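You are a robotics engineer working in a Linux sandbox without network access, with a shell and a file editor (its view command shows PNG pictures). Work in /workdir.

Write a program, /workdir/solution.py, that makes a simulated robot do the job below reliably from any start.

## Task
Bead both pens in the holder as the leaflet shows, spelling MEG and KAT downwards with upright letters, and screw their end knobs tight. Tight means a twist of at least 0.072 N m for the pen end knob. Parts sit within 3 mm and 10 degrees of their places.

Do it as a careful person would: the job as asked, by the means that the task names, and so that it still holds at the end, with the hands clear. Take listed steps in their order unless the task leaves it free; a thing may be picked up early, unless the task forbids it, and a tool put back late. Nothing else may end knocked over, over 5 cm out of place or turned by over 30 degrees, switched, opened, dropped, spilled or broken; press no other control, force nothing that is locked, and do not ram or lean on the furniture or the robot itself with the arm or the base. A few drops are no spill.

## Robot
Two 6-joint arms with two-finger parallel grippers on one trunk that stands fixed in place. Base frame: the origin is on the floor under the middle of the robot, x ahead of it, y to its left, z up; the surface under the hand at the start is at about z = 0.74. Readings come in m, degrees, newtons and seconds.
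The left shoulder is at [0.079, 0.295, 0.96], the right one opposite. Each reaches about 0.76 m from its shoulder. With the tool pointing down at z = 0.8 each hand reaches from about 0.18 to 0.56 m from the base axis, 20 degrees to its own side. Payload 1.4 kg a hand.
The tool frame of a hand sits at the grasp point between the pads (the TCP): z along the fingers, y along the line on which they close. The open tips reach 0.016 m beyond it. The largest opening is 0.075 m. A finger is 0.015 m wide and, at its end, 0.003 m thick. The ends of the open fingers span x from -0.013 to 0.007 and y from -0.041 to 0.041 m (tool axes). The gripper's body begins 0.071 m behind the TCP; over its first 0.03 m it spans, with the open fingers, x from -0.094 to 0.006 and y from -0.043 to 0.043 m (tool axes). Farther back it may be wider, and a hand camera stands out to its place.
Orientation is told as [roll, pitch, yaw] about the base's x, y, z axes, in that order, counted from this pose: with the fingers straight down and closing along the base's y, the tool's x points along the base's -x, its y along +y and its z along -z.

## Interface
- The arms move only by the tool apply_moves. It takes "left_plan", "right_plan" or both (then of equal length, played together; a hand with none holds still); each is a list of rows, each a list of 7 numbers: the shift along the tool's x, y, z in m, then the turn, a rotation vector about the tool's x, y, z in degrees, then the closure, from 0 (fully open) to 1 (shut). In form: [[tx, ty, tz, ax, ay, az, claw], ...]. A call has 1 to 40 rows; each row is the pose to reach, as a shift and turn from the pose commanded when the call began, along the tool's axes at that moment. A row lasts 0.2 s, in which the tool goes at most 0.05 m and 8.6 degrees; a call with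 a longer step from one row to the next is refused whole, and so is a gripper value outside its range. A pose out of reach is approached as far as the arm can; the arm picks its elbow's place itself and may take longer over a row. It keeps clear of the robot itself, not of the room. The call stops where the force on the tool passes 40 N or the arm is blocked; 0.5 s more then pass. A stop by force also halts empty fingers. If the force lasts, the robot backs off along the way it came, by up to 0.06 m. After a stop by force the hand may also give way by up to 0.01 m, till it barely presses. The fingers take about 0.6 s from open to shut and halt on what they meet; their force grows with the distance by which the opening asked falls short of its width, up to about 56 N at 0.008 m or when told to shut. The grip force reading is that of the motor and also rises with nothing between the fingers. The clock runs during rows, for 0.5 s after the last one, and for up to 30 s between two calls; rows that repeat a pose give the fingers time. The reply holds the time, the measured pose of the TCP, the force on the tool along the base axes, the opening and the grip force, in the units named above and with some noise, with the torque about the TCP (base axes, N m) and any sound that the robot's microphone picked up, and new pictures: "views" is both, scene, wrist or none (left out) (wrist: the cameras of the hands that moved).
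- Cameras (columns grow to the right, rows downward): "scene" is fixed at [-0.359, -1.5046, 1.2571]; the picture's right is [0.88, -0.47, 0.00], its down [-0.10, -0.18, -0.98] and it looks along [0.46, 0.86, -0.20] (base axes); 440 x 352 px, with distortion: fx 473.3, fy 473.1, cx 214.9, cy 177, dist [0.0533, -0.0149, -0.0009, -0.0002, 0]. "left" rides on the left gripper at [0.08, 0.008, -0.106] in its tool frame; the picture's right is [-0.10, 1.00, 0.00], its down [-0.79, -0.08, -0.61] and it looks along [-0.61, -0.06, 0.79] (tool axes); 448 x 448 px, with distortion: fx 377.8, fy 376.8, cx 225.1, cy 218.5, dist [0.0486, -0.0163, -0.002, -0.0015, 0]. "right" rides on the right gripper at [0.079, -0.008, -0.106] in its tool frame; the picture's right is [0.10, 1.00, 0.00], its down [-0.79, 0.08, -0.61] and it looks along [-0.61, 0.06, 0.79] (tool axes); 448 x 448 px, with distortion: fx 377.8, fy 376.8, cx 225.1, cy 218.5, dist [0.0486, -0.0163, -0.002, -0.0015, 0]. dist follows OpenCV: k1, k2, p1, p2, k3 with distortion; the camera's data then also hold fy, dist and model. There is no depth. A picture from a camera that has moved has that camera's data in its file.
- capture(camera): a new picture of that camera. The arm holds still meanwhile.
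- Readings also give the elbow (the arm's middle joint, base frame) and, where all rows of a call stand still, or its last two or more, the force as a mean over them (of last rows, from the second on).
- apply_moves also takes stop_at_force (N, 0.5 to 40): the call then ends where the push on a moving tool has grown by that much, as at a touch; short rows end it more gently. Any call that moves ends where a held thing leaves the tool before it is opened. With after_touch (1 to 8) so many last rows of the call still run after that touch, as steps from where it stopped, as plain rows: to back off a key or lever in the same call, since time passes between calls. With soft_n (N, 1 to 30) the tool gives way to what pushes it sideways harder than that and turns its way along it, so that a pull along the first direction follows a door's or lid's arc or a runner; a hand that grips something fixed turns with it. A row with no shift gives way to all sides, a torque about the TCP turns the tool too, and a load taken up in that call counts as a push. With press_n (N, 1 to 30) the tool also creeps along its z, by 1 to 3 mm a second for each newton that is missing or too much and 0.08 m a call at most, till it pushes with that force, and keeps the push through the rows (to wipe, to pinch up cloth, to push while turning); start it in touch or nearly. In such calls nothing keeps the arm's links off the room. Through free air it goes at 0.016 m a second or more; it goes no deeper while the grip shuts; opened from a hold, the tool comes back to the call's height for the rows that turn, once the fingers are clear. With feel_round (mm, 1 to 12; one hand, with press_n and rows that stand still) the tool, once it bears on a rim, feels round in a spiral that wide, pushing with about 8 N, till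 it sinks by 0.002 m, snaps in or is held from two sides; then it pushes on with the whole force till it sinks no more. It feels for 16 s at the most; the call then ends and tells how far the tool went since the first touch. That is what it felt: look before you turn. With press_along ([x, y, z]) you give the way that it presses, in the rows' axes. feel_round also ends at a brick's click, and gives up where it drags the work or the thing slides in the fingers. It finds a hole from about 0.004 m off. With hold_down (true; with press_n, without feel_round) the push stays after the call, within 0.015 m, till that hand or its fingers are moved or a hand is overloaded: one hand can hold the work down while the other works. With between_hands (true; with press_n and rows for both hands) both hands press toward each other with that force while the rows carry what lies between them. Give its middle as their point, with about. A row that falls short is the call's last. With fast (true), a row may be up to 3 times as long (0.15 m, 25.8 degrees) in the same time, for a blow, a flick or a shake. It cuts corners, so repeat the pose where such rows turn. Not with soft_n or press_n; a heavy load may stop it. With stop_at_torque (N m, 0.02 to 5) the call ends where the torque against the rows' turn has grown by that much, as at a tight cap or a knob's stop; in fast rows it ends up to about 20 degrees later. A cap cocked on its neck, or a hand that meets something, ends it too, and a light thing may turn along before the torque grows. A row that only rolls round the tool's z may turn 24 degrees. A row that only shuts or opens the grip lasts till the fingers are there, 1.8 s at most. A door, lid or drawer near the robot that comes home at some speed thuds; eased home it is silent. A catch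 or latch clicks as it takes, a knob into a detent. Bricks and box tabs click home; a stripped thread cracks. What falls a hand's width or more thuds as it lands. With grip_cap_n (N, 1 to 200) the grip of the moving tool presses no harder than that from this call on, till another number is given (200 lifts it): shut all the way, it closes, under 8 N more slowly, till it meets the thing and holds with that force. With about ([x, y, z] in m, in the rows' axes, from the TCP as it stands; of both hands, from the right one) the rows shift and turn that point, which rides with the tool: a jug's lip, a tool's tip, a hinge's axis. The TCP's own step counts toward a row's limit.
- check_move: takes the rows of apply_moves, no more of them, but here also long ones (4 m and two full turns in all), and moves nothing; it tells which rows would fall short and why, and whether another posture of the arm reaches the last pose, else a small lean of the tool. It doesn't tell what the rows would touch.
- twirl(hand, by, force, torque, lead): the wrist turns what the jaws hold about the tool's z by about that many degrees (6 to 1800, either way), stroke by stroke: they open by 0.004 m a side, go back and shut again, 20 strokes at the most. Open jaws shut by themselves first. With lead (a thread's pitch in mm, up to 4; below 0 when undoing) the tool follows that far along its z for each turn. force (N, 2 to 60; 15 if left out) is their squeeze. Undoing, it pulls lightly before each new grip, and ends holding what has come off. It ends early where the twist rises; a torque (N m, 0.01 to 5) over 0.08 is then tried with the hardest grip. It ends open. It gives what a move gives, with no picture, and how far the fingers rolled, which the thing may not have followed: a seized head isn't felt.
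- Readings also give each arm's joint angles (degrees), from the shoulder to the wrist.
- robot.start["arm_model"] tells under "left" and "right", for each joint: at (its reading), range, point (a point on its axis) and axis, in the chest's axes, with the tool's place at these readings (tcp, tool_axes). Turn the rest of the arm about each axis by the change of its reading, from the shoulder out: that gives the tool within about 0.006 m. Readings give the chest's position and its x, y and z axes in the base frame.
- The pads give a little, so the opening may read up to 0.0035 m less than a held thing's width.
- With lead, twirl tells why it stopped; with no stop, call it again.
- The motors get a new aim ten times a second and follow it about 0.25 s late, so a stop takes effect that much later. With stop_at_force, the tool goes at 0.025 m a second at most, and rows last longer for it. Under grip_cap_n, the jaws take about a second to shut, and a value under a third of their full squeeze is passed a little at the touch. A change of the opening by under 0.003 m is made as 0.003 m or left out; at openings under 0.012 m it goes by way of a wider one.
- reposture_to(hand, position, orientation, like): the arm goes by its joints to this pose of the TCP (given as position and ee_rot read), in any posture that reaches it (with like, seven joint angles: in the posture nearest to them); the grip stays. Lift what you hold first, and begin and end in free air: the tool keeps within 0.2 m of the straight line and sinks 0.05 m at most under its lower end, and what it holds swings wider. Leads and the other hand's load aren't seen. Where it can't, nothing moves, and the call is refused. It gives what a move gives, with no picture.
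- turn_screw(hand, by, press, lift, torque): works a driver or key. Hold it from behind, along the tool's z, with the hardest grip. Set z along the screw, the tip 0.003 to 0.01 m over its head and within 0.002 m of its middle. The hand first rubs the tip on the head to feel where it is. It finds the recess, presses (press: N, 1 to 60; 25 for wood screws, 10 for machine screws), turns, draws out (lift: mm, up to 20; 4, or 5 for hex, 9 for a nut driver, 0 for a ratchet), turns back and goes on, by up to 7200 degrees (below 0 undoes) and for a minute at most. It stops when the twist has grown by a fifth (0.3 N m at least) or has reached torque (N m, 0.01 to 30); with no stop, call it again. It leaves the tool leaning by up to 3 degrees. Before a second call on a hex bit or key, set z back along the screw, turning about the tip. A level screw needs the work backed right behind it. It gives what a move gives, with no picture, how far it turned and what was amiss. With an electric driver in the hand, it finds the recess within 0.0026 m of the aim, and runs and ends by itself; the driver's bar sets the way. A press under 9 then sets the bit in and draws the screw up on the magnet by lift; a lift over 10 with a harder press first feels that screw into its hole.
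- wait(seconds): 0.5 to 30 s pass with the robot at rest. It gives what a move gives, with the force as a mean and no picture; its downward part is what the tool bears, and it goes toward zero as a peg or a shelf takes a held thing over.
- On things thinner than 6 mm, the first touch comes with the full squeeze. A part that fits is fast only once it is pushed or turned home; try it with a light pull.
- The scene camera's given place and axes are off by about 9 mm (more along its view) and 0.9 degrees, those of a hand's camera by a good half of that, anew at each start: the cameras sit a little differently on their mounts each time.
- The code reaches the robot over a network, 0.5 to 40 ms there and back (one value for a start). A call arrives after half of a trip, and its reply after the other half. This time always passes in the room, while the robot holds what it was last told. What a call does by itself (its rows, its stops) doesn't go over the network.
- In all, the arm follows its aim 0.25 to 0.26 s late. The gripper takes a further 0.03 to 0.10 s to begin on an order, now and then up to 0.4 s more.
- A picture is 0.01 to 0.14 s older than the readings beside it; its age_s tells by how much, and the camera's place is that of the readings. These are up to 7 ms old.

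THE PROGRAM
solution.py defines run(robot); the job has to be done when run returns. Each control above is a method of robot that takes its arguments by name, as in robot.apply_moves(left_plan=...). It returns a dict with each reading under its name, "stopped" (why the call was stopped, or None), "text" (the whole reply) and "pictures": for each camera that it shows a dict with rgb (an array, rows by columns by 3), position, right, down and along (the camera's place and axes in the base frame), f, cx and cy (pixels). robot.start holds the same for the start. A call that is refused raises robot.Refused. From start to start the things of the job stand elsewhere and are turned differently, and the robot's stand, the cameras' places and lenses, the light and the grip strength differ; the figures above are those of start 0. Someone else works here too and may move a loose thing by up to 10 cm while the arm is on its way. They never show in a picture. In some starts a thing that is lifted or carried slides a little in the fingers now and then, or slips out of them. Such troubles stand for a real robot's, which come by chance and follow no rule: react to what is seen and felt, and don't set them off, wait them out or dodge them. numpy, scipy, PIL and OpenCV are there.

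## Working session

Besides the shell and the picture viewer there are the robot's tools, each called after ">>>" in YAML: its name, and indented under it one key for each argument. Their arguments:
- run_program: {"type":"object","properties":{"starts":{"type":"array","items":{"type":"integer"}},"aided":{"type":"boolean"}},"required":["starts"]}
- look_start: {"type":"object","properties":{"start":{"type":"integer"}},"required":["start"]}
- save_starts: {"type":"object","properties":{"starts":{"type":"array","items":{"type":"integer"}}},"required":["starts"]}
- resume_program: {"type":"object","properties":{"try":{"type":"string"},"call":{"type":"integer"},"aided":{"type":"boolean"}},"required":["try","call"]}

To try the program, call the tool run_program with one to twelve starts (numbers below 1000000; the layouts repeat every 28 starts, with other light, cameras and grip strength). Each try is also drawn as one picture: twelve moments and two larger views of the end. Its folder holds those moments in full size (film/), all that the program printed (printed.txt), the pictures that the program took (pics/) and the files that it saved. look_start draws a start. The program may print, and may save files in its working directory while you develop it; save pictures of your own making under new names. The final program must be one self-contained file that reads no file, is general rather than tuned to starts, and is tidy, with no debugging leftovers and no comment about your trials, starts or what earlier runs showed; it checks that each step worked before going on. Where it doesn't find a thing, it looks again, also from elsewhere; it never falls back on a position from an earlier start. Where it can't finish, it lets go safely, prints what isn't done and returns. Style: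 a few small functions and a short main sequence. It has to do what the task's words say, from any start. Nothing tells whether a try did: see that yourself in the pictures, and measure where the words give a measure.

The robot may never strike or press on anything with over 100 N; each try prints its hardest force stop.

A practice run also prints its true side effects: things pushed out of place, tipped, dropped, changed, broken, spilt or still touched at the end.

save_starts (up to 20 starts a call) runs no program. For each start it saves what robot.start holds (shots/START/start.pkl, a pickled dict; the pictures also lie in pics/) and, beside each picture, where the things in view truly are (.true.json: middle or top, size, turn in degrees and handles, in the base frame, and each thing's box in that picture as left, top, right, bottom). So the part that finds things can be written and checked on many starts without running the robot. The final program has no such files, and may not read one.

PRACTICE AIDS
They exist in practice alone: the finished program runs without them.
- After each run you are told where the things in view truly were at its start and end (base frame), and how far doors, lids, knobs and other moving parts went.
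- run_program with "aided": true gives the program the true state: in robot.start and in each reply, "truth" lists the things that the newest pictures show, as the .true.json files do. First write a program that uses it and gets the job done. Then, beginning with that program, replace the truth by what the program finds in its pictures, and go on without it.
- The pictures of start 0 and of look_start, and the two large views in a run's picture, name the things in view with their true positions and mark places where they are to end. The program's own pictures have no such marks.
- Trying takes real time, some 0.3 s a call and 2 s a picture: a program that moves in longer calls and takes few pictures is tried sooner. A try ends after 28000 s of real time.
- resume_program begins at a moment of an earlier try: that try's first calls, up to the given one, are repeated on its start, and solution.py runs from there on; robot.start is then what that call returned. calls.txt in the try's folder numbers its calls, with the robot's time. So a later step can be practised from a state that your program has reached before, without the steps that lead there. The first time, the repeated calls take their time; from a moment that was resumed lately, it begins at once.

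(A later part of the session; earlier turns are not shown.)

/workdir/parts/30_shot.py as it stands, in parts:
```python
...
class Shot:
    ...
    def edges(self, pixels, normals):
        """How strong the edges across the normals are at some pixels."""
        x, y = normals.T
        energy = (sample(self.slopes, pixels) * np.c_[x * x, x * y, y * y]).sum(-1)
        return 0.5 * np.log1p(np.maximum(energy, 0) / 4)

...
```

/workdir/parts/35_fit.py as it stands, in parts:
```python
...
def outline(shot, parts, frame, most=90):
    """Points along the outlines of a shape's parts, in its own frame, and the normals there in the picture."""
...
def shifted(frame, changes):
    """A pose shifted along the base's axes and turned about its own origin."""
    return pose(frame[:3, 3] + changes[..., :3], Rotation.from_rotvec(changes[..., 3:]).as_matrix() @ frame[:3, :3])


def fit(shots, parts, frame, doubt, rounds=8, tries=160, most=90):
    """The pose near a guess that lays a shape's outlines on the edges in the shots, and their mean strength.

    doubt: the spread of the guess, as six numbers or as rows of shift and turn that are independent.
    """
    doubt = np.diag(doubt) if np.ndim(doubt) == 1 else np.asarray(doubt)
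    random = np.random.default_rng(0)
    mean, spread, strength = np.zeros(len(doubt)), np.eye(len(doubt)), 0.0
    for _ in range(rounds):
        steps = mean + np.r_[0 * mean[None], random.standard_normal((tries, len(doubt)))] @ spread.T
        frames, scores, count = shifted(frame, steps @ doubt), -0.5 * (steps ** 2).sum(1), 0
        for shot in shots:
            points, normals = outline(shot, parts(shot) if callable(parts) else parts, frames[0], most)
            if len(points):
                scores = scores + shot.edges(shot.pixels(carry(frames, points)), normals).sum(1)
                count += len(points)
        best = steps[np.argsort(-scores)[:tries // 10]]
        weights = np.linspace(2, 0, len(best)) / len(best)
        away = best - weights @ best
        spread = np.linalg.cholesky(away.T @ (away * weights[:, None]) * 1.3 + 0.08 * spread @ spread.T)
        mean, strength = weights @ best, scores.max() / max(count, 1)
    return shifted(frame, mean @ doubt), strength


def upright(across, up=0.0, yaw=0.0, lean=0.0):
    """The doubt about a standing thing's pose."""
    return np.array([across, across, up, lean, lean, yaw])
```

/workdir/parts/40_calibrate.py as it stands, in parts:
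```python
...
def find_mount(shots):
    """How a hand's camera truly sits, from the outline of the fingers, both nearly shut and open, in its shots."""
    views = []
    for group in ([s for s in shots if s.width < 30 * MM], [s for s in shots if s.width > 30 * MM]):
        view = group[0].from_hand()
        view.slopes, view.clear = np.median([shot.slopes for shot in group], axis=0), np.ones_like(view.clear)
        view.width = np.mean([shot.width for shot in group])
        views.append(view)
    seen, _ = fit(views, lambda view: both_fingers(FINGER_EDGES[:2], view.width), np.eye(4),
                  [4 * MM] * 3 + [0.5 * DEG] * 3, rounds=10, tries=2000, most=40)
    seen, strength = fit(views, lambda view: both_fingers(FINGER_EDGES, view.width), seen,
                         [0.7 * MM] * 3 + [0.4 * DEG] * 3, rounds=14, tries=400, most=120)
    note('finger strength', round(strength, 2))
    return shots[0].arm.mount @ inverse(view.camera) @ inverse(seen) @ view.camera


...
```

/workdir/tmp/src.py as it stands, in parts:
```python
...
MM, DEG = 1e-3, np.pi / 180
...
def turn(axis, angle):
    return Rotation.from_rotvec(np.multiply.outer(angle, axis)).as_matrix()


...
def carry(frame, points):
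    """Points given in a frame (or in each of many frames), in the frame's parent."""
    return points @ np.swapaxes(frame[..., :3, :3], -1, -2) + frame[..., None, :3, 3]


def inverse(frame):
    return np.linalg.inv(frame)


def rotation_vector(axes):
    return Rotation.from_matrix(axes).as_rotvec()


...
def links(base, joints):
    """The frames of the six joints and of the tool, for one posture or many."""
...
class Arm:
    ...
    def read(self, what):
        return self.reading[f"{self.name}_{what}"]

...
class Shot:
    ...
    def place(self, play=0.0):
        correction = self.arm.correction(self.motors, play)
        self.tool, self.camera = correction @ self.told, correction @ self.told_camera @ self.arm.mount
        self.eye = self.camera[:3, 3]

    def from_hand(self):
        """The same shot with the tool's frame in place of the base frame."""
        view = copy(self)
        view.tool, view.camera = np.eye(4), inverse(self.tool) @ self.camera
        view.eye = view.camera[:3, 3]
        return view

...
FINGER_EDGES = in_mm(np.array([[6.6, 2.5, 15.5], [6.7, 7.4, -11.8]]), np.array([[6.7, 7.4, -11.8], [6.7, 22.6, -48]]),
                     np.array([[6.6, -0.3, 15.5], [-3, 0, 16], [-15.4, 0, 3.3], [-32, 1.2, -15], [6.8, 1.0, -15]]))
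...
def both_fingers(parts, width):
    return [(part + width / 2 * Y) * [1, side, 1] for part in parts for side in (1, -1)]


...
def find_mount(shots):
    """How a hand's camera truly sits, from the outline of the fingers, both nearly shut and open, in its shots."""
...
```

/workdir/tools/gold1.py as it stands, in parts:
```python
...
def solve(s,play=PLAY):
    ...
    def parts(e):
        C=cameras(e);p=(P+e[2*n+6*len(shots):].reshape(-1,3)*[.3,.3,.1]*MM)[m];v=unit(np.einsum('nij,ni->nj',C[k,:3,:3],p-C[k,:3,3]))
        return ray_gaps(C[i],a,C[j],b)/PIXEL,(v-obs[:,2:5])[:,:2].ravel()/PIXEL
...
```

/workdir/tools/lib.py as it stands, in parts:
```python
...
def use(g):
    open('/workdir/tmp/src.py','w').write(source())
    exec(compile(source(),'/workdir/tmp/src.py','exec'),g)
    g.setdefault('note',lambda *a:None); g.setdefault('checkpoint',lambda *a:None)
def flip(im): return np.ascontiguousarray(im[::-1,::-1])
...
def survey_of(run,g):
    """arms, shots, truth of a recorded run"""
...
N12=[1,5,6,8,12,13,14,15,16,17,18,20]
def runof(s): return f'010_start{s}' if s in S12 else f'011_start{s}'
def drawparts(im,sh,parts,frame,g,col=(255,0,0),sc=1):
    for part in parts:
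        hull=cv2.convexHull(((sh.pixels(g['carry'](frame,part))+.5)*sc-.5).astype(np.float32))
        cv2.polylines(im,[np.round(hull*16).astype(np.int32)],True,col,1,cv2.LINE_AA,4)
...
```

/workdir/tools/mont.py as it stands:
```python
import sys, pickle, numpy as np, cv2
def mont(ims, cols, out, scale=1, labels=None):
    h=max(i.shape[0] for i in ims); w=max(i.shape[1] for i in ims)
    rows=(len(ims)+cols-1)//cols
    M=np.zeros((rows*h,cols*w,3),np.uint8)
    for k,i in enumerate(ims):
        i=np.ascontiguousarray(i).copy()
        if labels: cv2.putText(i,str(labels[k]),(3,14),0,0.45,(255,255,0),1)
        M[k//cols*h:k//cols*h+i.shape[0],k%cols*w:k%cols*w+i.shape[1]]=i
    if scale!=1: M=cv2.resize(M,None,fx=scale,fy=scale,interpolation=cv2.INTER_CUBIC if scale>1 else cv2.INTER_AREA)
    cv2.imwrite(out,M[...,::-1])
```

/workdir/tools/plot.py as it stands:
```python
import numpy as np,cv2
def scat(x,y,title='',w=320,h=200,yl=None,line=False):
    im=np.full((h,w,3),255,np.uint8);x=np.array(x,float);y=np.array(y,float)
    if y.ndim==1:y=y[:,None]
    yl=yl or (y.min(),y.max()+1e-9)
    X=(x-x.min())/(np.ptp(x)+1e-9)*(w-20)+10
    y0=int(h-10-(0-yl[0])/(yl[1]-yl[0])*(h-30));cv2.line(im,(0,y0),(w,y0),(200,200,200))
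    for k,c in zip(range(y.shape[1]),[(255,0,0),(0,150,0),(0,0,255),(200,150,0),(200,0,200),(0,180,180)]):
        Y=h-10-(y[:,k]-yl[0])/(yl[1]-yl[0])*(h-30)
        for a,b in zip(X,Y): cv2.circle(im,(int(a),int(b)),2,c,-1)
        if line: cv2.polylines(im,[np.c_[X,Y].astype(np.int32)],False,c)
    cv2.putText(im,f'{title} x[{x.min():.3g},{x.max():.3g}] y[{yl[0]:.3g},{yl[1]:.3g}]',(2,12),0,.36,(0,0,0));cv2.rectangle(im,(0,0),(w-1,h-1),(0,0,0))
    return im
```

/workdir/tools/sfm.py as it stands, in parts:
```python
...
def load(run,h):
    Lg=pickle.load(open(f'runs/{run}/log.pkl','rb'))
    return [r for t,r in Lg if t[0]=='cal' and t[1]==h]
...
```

```bash
cd /workdir && cat > tools/t11.py <<'E'
from lib import *
note=lambda *a: print(a[1],end=' ')
use(globals())
ims=[]
for s in N12:
    arms,shots,truth=survey_of(runof(s),globals());G=pickle.load(open(f'tmp/goldC_{s}.pkl','rb'))
    for k,a in enumerate(arms):
        own=[x for x in shots if x.arm is a]
        a.mount=find_mount(own);print(s,a.name,np.r_[a.mount[:3,3]/MM,rotation_vector(a.mount[:3,:3])/DEG].round(1),'gold dev',(G[1][k][15:18]/MM).round(1),(G[1][k][18:21]/DEG).round(1))
        sh=own[3];sh.place();im=(255*(sh.rgb/255.)**.7).astype(np.uint8);drawparts(im,sh,both_fingers(FINGER_EDGES,sh.width),sh.tool,globals());ims.append(flip(im)[100:320])
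mont(ims,4,'tmp/a.png')
E
python3 tools/t11.py
```

```text
1.17 1 left [ 0.5  1.3 -5.5 -0.3  1.  -1.1] gold dev [-0.1  1.7  3.3] [ 0.6 -0.2 -0.2]
1.36 1 right [ 2.8  0.1 -3.1 -0.4 -0.6 -0.2] gold dev [-0.1  1.9 -1.1] [ 0.2 -0.   0.2]
1.53 5 left [ -1.9  -3.6 -17.7  -0.2   1.4  -1.1] gold dev [-0.9  3.1  0.4] [ 0.4 -0.3 -0.2]
1.53 5 right [-3.2 -5.4 -7.2 -0.5  0.9 -0.3] gold dev [-0.6 -0.3 -1.3] [ 0.2 -0.1 -0.1]
1.46 6 left [ 4.3  4.3 -2.8 -0.5 -0.   0.7] gold dev [-0.1  2.1 -3.7] [ 0.  -0.   0.2]
1.6 6 right [ 1.6  2.1  1.3 -0.4 -0.9  1. ] gold dev [ 1.3  3.9 -3. ] [0.  0.2 0.1]
1.01 8 left [ 9.3  0.2 -0.4 -0.3 -1.7  1.6] gold dev [1.1 0.5 0.2] [0.4 0.5 0.4]
1.41 8 right [ 2.6 -0.2 -3.6 -0.5 -0.4  0.1] gold dev [ 0.5  1.6 -0.8] [-0.1  0.   0.1]
1.27 12 left [  1.3  -3.3 -14.8   0.3   0.5  -0.6] gold dev [-1.6  1.9 -3.3] [-0.3 -0.1 -0.1]
1.54 12 right [ 1.3 -2.  -7.9 -0.3 -0.3  0.1] gold dev [ 1.3  1.  -1.5] [ 0.3 -0.1 -0. ]
1.33 13 left [ 0.  -0.5  4.   0.2 -0.9  1. ] gold dev [-1.   2.2 -4.9] [-0.6  0.   0. ]
1.52 13 right [-2.1 -5.1  0.3  0.  -0.4 -0.1] gold dev [ 1.6  2.9 -3.9] [-0.1  0.  -0. ]
1.45 14 left [ 5.8  3.6  2.8 -0.6 -1.7  1.1] gold dev [ 1.7  0.8 -0.6] [0.4 0.5 0.2]
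1.53 14 right [  6.2  -1.4 -10.   -0.4  -1.1   1.1] gold dev [ 0.4  3.8 -0.9] [0.3 0.3 0.1]
1.43 15 left [ 1.5  1.6  7.2  0.4 -0.2  0.2] gold dev [-1.   1.5 -2.3] [-0.3 -0.1 -0.1]
1.14 15 right [ 1.1  2.5 -9.4  0.3 -1.1  0.4] gold dev [ 1.6  2.5 -5.3] [-0.2  0.3  0. ]
1.42 16 left [ 8.1 -3.4  0.4 -0.2 -0.2 -0.3] gold dev [-1.2  2.6 -3.1] [-0.1  0.1  0. ]
1.5 16 right [-0.6 -0.9 -3.9 -0.1  1.  -0.1] gold dev [ 1.2 -0.  -0.8] [0.3 0.1 0. ]
1.25 17 left [-0.3 -0.8 -6.6  0.5  0.6 -0.9] gold dev [-1.2  2.6 -2.9] [-0.3 -0.3 -0. ]
1.29 17 right [-1.6 -0.1  2.2  0.   1.2 -0.9] gold dev [ 0.3  0.3 -3.3] [-0.1 -0.1  0. ]
1.44 18 left [ 0.6  0.8 -5.4 -0.6  1.5 -1. ] gold dev [-0.2  1.2  3.3] [ 0.4 -0.3 -0.2]
1.67 18 right [ 0.4 -2.5  3.2 -0.9  0.2  0. ] gold dev [-0.4  0.6 -0. ] [0.4 0.1 0.1]
1.37 20 left [ 5.9  2.5 -5.5 -0.3 -1.4  1.5] gold dev [-0.  -1.9 -1.9] [0.2 0.5 0.2]
1.58 20 right [-2.7  1.   4.  -0.4  0.1  0.2] gold dev [ 0.5  3.9 -4.1] [0.  0.1 0.1]
```

View /workdir/tmp/a.png

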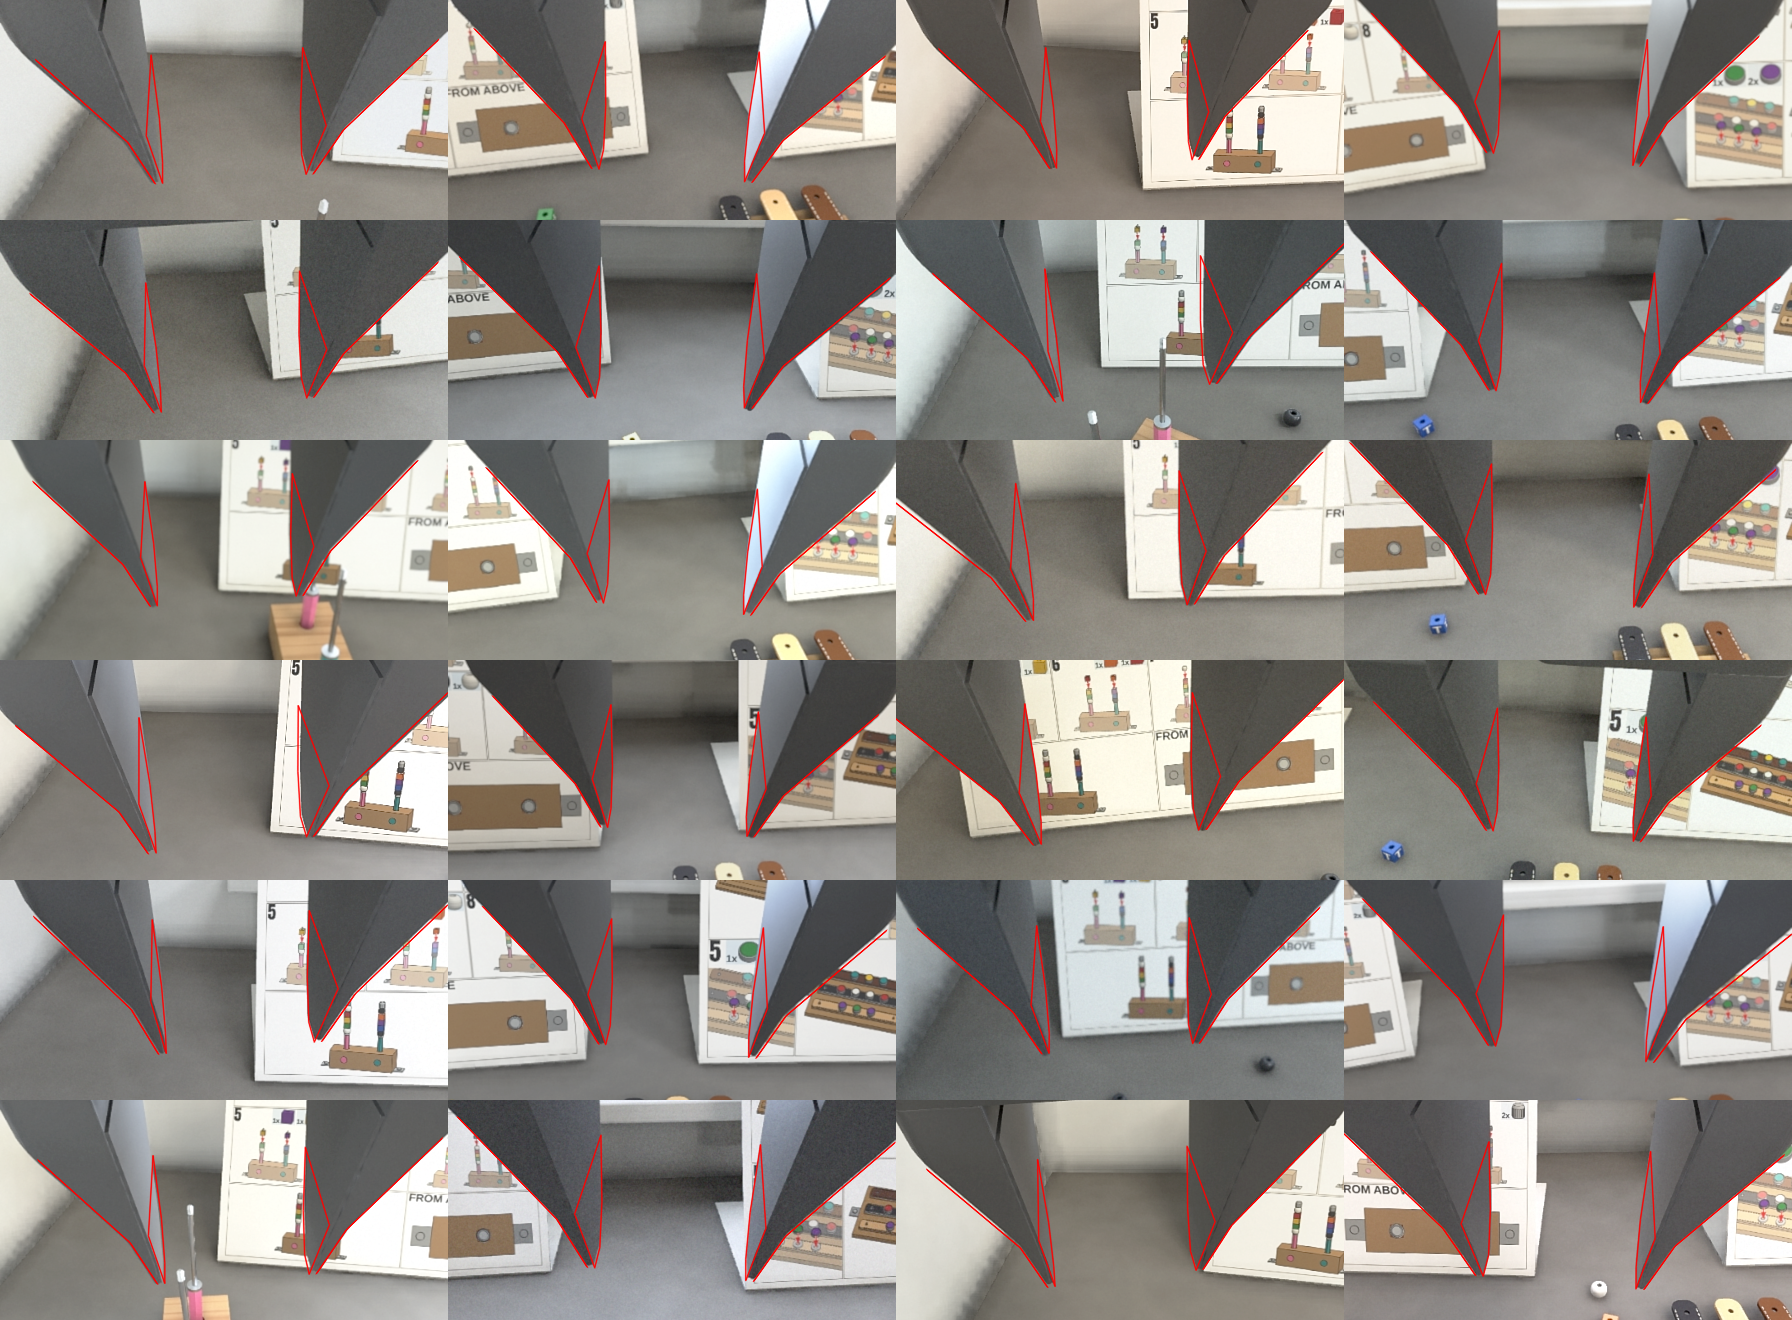

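```bash
cd /workdir && python3 - <<'E'
s=open('parts/35_fit.py').read()
a=s.index('def fit(');b=s.index('def upright')
s=s[:a]+'''def fit(shots, parts, guess, doubt, reach=2.0, wobble=0.6, most=90):
    """The pose near a guess that lays a shape's outlines on the edges in the shots, and their mean strength.

    doubt is the spread of the guess, as six numbers or as independent rows of shift and turn. Edges are
    sought within reach pixels at first, and each shot as a whole may lie off by wobble pixels.
    """
    doubt = np.diag(doubt) if np.ndim(doubt) == 1 else np.asarray(doubt)
    size, probes = len(doubt), np.linspace(-2.5, 2.5, 21)[:, None]
    state, nudges = np.zeros(size + 2 * len(shots)), np.r_[np.zeros((1, size)), 0.01 * np.eye(size)]
    for blur in np.r_[np.geomspace(reach, 0.6, int(4 + 4 * np.log(reach / 0.6))), 0.6, 0.6]:
        frames = shifted(guess, (state[:size] + nudges) @ doubt)
        pull, stiffness, strengths = -state, np.eye(len(state)), [np.zeros(1)]
        for k, shot in enumerate(shots):
            points, normals = outline(shot, parts(shot) if callable(parts) else parts, frames[0], most)
            if not len(points):
                continue
            own = slice(size + 2 * k, size + 2 * k + 2)
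            pixels = shot.pixels(carry(frames, points)) + wobble * state[own]
            rates = np.zeros((len(points), len(state)))
            rates[:, :size], rates[:, own] = ((pixels[1:] - pixels[0]) * normals).sum(-1).T / 0.01, wobble * normals
            energy = shot.edges(pixels[0] + blur * probes[..., None] * normals, normals)
            belief = (1 + energy) * np.exp(-probes ** 2 / 2)
            belief /= belief.sum(0)
            middle = (belief * probes).sum(0)
            sharpness = np.clip(1 - (belief * (probes - middle) ** 2).sum(0), 0.3, 1)
            pull = pull + rates.T @ middle / blur
            stiffness = stiffness + (rates.T * sharpness) @ rates / blur ** 2
            strengths.append(0.5 * np.log1p(energy[10]))
        state = state + np.linalg.solve(stiffness, pull)
    return shifted(guess, state[:size] @ doubt), np.concatenate(strengths).mean()


'''+s[b:]
open('parts/35_fit.py','w').write(s)
s=open('parts/30_shot.py').read()
s=s.replace("return 0.5 * np.log1p(np.maximum(energy, 0) / 4)","return np.maximum(energy, 0) / 4").replace("How strong the edges across the normals are at some pixels.","The energy of the edges across the normals at some pixels; that of the grain is under 1.")
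open('parts/30_shot.py','w').write(s)
s=open('parts/40_calibrate.py').read()
s=s.replace("[4 * MM] * 3 + [0.5 * DEG] * 3, rounds=10, tries=2000, most=40)","[4 * MM] * 3 + [0.3 * DEG] * 3, reach=16, wobble=0)")
s=s.replace("[0.7 * MM] * 3 + [0.4 * DEG] * 3, rounds=14, tries=400, most=120)","[1 * MM] * 3 + [0.1 * DEG] * 3, reach=2, wobble=0)")
open('parts/40_calibrate.py','w').write(s)
E
python3 tools/t11.py
```

```text
1.17 1 left [ 0.5  0.8 -5.9 -0.7  1.  -1.1] gold dev [-0.1  1.7  3.3] [ 0.6 -0.2 -0.2]
1.37 1 right [ 2.8 -0.3 -3.4 -0.6 -0.5 -0.2] gold dev [-0.1  1.9 -1.1] [ 0.2 -0.   0.2]
1.53 5 left [ -2.4  -3.8 -18.2  -0.3   1.7  -1.2] gold dev [-0.9  3.1  0.4] [ 0.4 -0.3 -0.2]
1.55 5 right [-3.7 -5.8 -7.3 -0.7  1.1 -0.4] gold dev [-0.6 -0.3 -1.3] [ 0.2 -0.1 -0.1]
1.47 6 left [ 4.6  4.1 -2.8 -0.6 -0.2  0.7] gold dev [-0.1  2.1 -3.7] [ 0.  -0.   0.2]
1.63 6 right [ 1.8  2.1  1.2 -0.4 -1.   1.1] gold dev [ 1.3  3.9 -3. ] [0.  0.2 0.1]
1.01 8 left [ 9.7 -0.3 -0.3 -0.6 -1.9  1.6] gold dev [1.1 0.5 0.2] [0.4 0.5 0.4]
1.42 8 right [ 2.6 -0.4 -4.1 -0.6 -0.4  0.1] gold dev [ 0.5  1.6 -0.8] [-0.1  0.   0.1]
1.28 12 left [  1.8  -3.5 -15.2   0.1   0.4  -0.5] gold dev [-1.6  1.9 -3.3] [-0.3 -0.1 -0.1]
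1.55 12 right [ 1.3 -2.2 -8.1 -0.4 -0.3  0.1] gold dev [ 1.3  1.  -1.5] [ 0.3 -0.1 -0. ]
1.34 13 left [ 0.4 -0.5  3.2  0.1 -1.   1. ] gold dev [-1.   2.2 -4.9] [-0.6  0.   0. ]
1.54 13 right [-2.1 -5.3  0.2 -0.1 -0.4 -0.1] gold dev [ 1.6  2.9 -3.9] [-0.1  0.  -0. ]
1.46 14 left [ 5.9  3.5  2.9 -0.6 -1.7  1.1] gold dev [ 1.7  0.8 -0.6] [0.4 0.5 0.2]
1.54 14 right [  6.4  -1.6 -10.4  -0.5  -1.2   1.1] gold dev [ 0.4  3.8 -0.9] [0.3 0.3 0.1]
1.44 15 left [ 1.6  1.6  7.   0.4 -0.2  0.2] gold dev [-1.   1.5 -2.3] [-0.3 -0.1 -0.1]
1.15 15 right [  1.3   2.5 -10.    0.2  -1.2   0.5] gold dev [ 1.6  2.5 -5.3] [-0.2  0.3  0. ]
1.44 16 left [ 7.9 -3.3  0.1 -0.2 -0.1 -0.4] gold dev [-1.2  2.6 -3.1] [-0.1  0.1  0. ]
1.52 16 right [-0.7 -1.  -4.1 -0.2  1.1 -0.1] gold dev [ 1.2 -0.  -0.8] [0.3 0.1 0. ]
1.25 17 left [-0.7 -0.9 -7.2  0.4  0.8 -1. ] gold dev [-1.2  2.6 -2.9] [-0.3 -0.3 -0. ]
1.32 17 right [-1.7 -0.   1.7 -0.   1.2 -0.9] gold dev [ 0.3  0.3 -3.3] [-0.1 -0.1  0. ]
1.46 18 left [ 0.7  0.3 -5.9 -0.9  1.4 -0.9] gold dev [-0.2  1.2  3.3] [ 0.4 -0.3 -0.2]
1.68 18 right [ 0.3 -2.7  2.8 -1.1  0.2 -0. ] gold dev [-0.4  0.6 -0. ] [0.4 0.1 0.1]
1.38 20 left [ 6.   2.3 -5.9 -0.5 -1.5  1.6] gold dev [-0.  -1.9 -1.9] [0.2 0.5 0.2]
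1.6 20 right [-2.5  1.1  3.9 -0.4 -0.   0.2] gold dev [ 0.5  3.9 -4.1] [0.  0.1 0.1]
```

View /workdir/tmp/a.png

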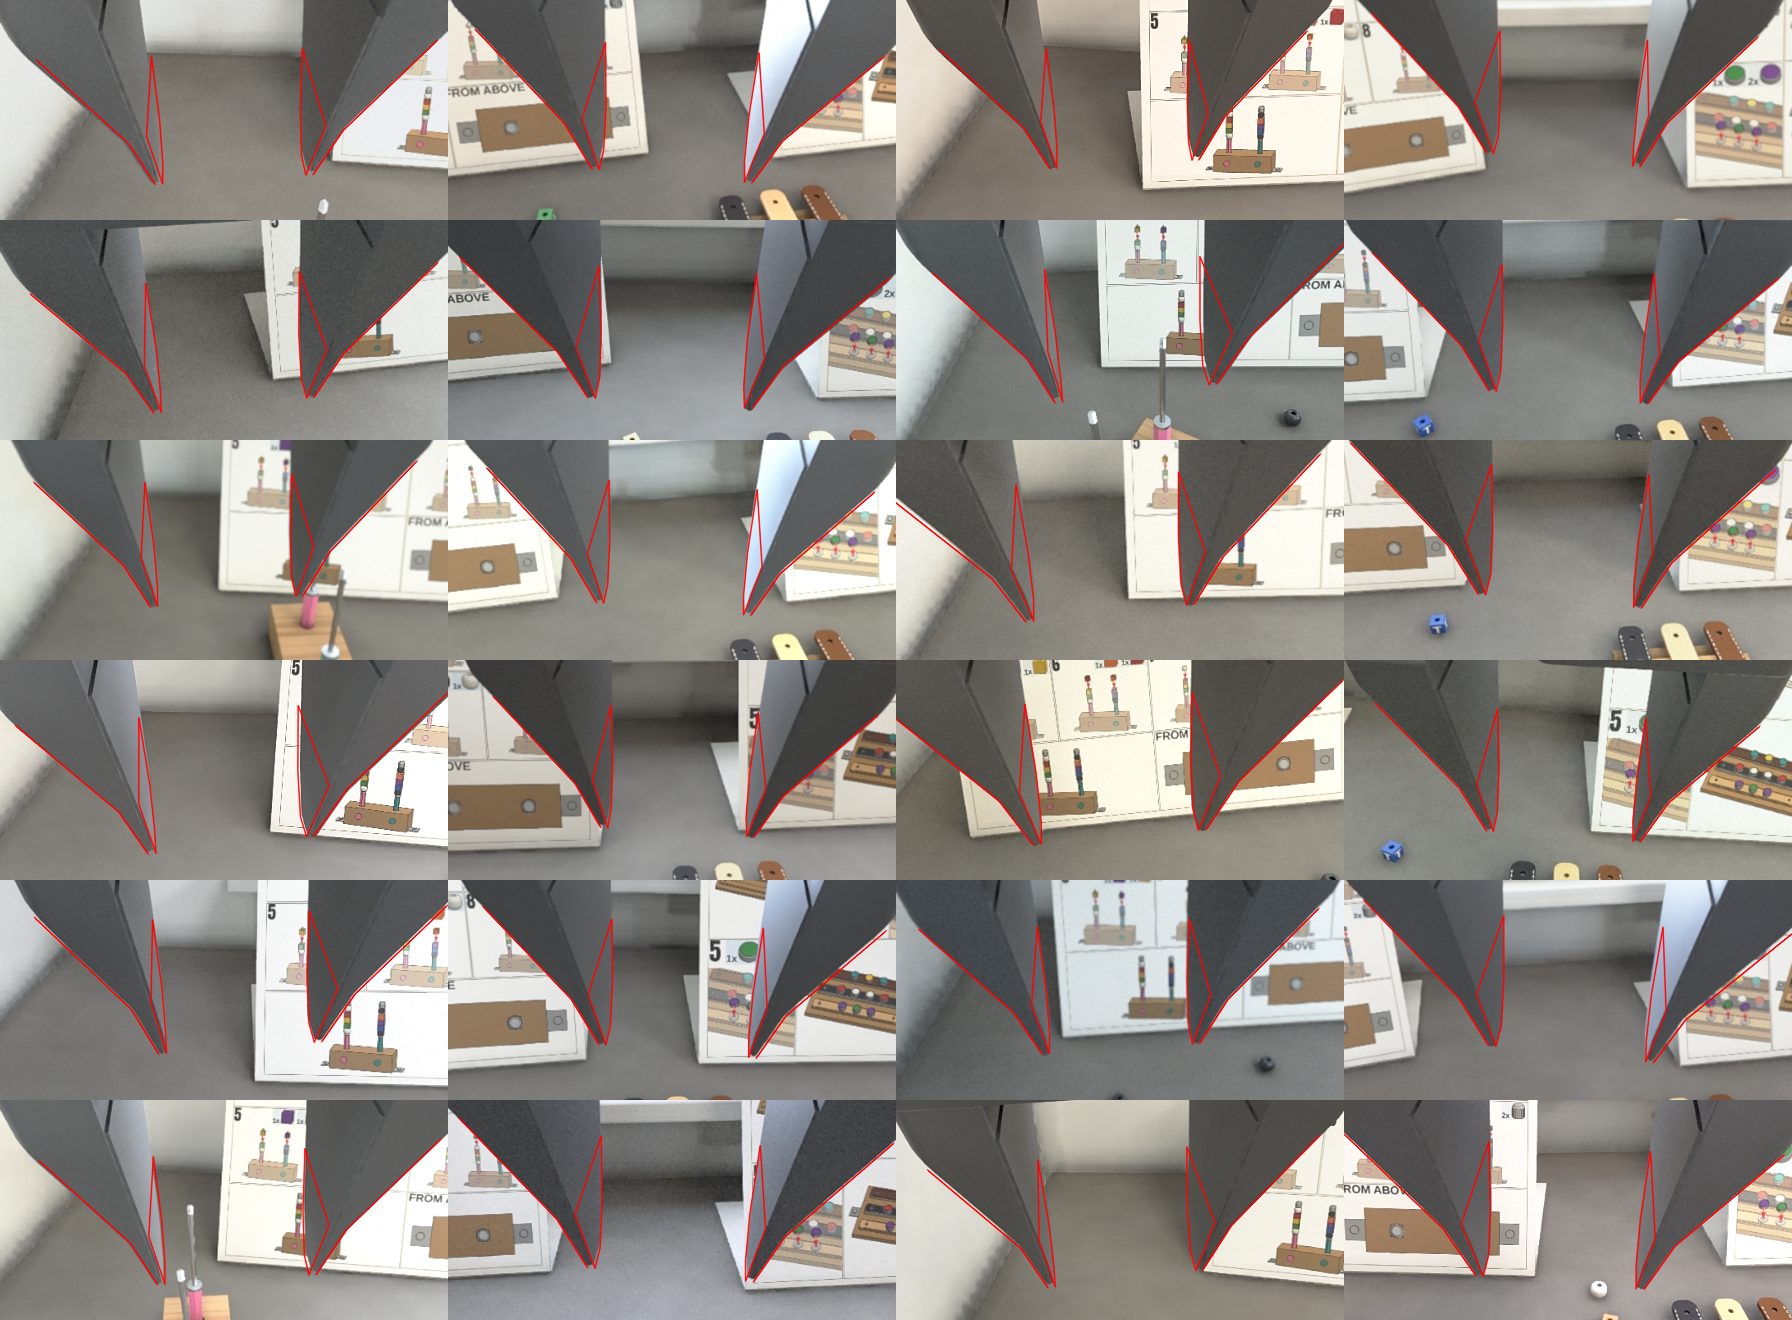

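```bash
cd /workdir && cat > tools/t13.py <<'E'
from lib import *
use(globals())
for s in [1,8,13,20,6]:
    arms,shots,truth=survey_of(runof(s),globals());G=pickle.load(open(f'tmp/goldC_{s}.pkl','rb'))
    for k,a in enumerate(arms[:1]):
        own=[x for x in shots if x.arm is a]
        v=own[1].from_hand();grp=[x for x in own if x.width>.03];v.slopes=np.median([x.slopes for x in grp],0);v.clear=np.ones_like(v.clear);v.width=np.mean([x.width for x in grp])
        seen,st=fit([v],both_fingers(FINGER_EDGES[:2],v.width),np.eye(4),[4*MM]*3+[.1*DEG]*3,reach=16,wobble=0)
        seen,st=fit([v],both_fingers(FINGER_EDGES,v.width),seen,[1*MM]*3+[.05*DEG]*3,reach=2,wobble=0)
        print(s,'open only',round(st,2),(seen[:3,3]/MM).round(1),(rotation_vector(seen[:3,:3])/DEG).round(1))
        out=[]
        for x in own:
            w=x.from_hand();w.clear=np.ones_like(x.clear);o=[x.width/MM]
            for side in (0,1):
                f,st=fit([w],both_fingers(FINGER_EDGES[:2],x.width)[side::2],seen,[[0,2*MM,0,0,0,0]],reach=5,wobble=0);o.append((f-seen)[1,3]/MM)
            out.append(o)
        print(np.array(out).T.round(1))
E
python3 tools/t13.py
```

```text
1 open only 1.27 [-0.3 -3.4  2.1] [-0.3 -0.2  0.2]
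[[ 8.3 56.  56.  56.   6.5 56.2 56.2  7.9 55.8 55.8 55.8  8.5  8.5 56.3 56.3]
 [ 1.2 -0.   0.7  1.5  1.4  2.7  2.1  1.7  2.4  0.7  2.1  2.   0.3  1.2  2.1]
 [ 0.2  0.   0.3  0.   0.8 -1.5 -0.5  0.  -0.3 -0.4  0.1  0.2  0.  -0.5 -1.3]]
8 open only 1.35 [ 1.2 -4.2 -2.1] [ 0.2  0.  -0.1]
[[ 7.2 56.4 56.4 56.4  7.9 56.4 56.4  8.4 56.4 56.4 56.4  6.9  6.9 56.5 56.5]
 [-0.3  0.   0.3  0.2 -0.2 -1.  -0.1 -0.5 -0.3  0.   0.3 -0.9 -0.2  0.1 -0.9]
 [-2.   0.  -1.  -1.3 -0.9 -2.8 -2.2 -1.8 -2.  -0.9 -1.9 -1.3 -0.5 -1.7 -2.4]]
13 open only 1.41 [ 0.5  2.6 -0.2] [ 0.2  0.2 -0.1]
[[ 7.2 56.6 56.6 56.6  7.8 56.4 56.4  6.9 56.5 56.5 56.5  8.   8.  56.6 56.6]
 [-1.3  0.1 -1.  -1.3 -0.7 -1.5 -1.7 -1.  -1.3 -0.4 -1.  -1.  -0.2 -1.2 -1.5]
 [-0.1 -0.1 -0.2  0.4  0.3  1.8  1.   0.1  1.4 -0.1  0.8  0.6 -0.1  0.9  2.1]]
20 open only 1.41 [-1.1 -1.8  6.6] [ 0.3  0.1 -0.2]
[[ 8.1 56.1 56.1 56.1  7.5 56.6 56.6  7.7 56.  56.  56.   7.3  7.3 56.  56. ]
 [-0.9  0.1 -0.5 -0.8 -0.8 -2.4 -1.4 -1.4 -1.8  0.2 -0.7 -1.6 -0.4 -0.6 -2.3]
 [-1.1 -0.  -0.9 -0.4 -0.5 -1.3 -1.1 -1.2 -1.2 -0.4 -1.8 -1.3 -0.6 -1.  -1.1]]
6 open only 1.44 [ 2.9 -3.5  5.3] [ 0.3  0.3 -0.1]
[[ 8.1 56.6 56.6 56.6  7.  56.  56.   7.8 56.6 56.6 56.6  7.8  7.8 55.7 55.7]
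 [-0.5  0.  -0.4 -0.3 -0.4 -1.9 -1.3 -0.8 -1.6 -0.2 -0.8 -1.1  0.3 -0.6 -1.9]
 [-0.4 -0.1 -0.6  0.1  0.3  0.1 -0.1 -0.3 -0.2  0.2 -0.3  0.1  0.5 -0.8 -0.1]]
```

```bash
cd /workdir && cat > tools/t14.py <<'E'
from lib import *
use(globals())
for s in [1,13]:
    arms,shots,truth=survey_of(runof(s),globals())
    own=shots[:15]
    R=[inverse(x.told)@x.told_camera for x in own]
    print(np.array([np.r_[r[:3,3]/MM,rotation_vector(r[:3,:3]@R[0][:3,:3].T)/DEG] for r in R]).T.round(2))
    print(np.array([(links(x.arm.base,x.motors)[-1]-x.told)[:3,3]/MM for x in own]).T.round(1))
    print(np.array([x.lens[[0,1,0,1],[0,1,2,2]] for x in own]).T.round(1))
mont([flip(own[k].rgb)[60:320] for k in [1,5,9,14]],2,'tmp/a.png',scale=2)
E
python3 tools/t14.py
```

```text
[[  79.04   78.06   78.33   78.79   78.7    80.22   79.4    79.29   79.38   78.73   79.11   79.57   78.19   78.97   79.77]
 [   8.67    8.28    8.71    8.91    9.16    9.06    9.23    9.03    9.37    8.28    9.41    9.3     8.29    8.51    8.88]
 [-106.32 -105.96 -106.25 -105.86 -105.99 -106.15 -106.18 -106.22 -105.75 -105.94 -106.21 -106.04 -105.78 -106.14 -106.36]
 [   0.      0.1     0.04   -0.02    0.06   -0.05    0.02   -0.02   -0.05    0.02    0.01   -0.02    0.11   -0.04   -0.02]
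 [   0.     -0.04   -0.     -0.04   -0.02    0.08    0.06    0.05   -0.03   -0.07   -0.02    0.03    0.02   -0.02    0.06]
 [   0.      0.05    0.02    0.      0.09    0.03    0.06    0.1     0.05    0.01    0.02    0.12    0.09    0.01    0.09]]
[[ 0.   0.5  0.   0.2  0.  -0.2 -0.  -0.1 -0.  -0.3  0.  -0.1  0.1 -0.4  0. ]
 [-0.2 -0.1  0.4  0.2 -0.1  0.2 -0.3  0.2  0.3 -0.2  0.2  0.2 -0.1 -0.1 -0.2]
 [-0.1 -0.2 -0.1  0.4 -0.  -0.6 -0.6 -0.6 -0.2 -0.8  0.2 -0.4 -0.2 -0.3 -0.1]]
[[377.8 377.8 377.8 377.8 377.8 377.8 377.8 377.8 377.8 377.8 377.8 377.8 377.8 377.8 377.8]
 [376.8 376.8 376.8 376.8 376.8 376.8 376.8 376.8 376.8 376.8 376.8 376.8 376.8 376.8 376.8]
 [225.1 225.1 225.1 225.1 225.1 225.1 225.1 225.1 225.1 225.1 225.1 225.1 225.1 225.1 225.1]
 [218.5 218.5 218.5 218.5 218.5 218.5 218.5 218.5 218.5 218.5 218.5 218.5 218.5 218.5 218.5]]
[[  79.59   80.59   80.09   79.69   79.82   78.65   78.97   79.25   78.92   80.54   79.52   79.09   80.44   79.27   78.55]
 [   6.07    6.9     6.22    6.32    6.7     6.71    6.3     6.26    6.73    6.64    6.6     6.73    6.76    6.63    6.99]
 [-106.02 -106.05 -105.93 -106.3  -106.27 -105.96 -106.03 -105.63 -105.76 -106.58 -105.89 -106.1  -106.49 -106.11 -106.09]
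 [   0.      0.07    0.03    0.04    0.11   -0.08   -0.04    0.      0.      0.09    0.      0.04    0.06    0.07   -0.04]
 [   0.      0.03   -0.01    0.03    0.01    0.07    0.09    0.03    0.03    0.05    0.01    0.07    0.09    0.08    0.02]
 [   0.      0.02    0.04   -0.01    0.01    0.01    0.     -0.03   -0.      0.02   -0.02    0.05    0.03   -0.01    0.02]]
[[ 0.2 -0.1  0.2  0.1  0.1  0.1 -0.   0.2  0.  -0.   0.2  0.   0.2  0.5  0.7]
 [ 0.3  0.1  0.2 -0.1  0.4  0.   0.1 -0.  -0.2  0.   0.3  0.1  0.1  0.1  0.1]
 [-0.4 -0.  -0.2  0.2  0.1  0.   0.1 -0.1 -0.1  0.1  0.1  0.   0.3 -0.   0.3]]
[[377.8 377.8 377.8 377.8 377.8 377.8 377.8 377.8 377.8 377.8 377.8 377.8 377.8 377.8 377.8]
 [376.8 376.8 376.8 376.8 376.8 376.8 376.8 376.8 376.8 376.8 376.8 376.8 376.8 376.8 376.8]
 [225.1 225.1 225.1 225.1 225.1 225.1 225.1 225.1 225.1 225.1 225.1 225.1 225.1 225.1 225.1]
 [218.5 218.5 218.5 218.5 218.5 218.5 218.5 218.5 218.5 218.5 218.5 218.5 218.5 218.5 218.5]]
```

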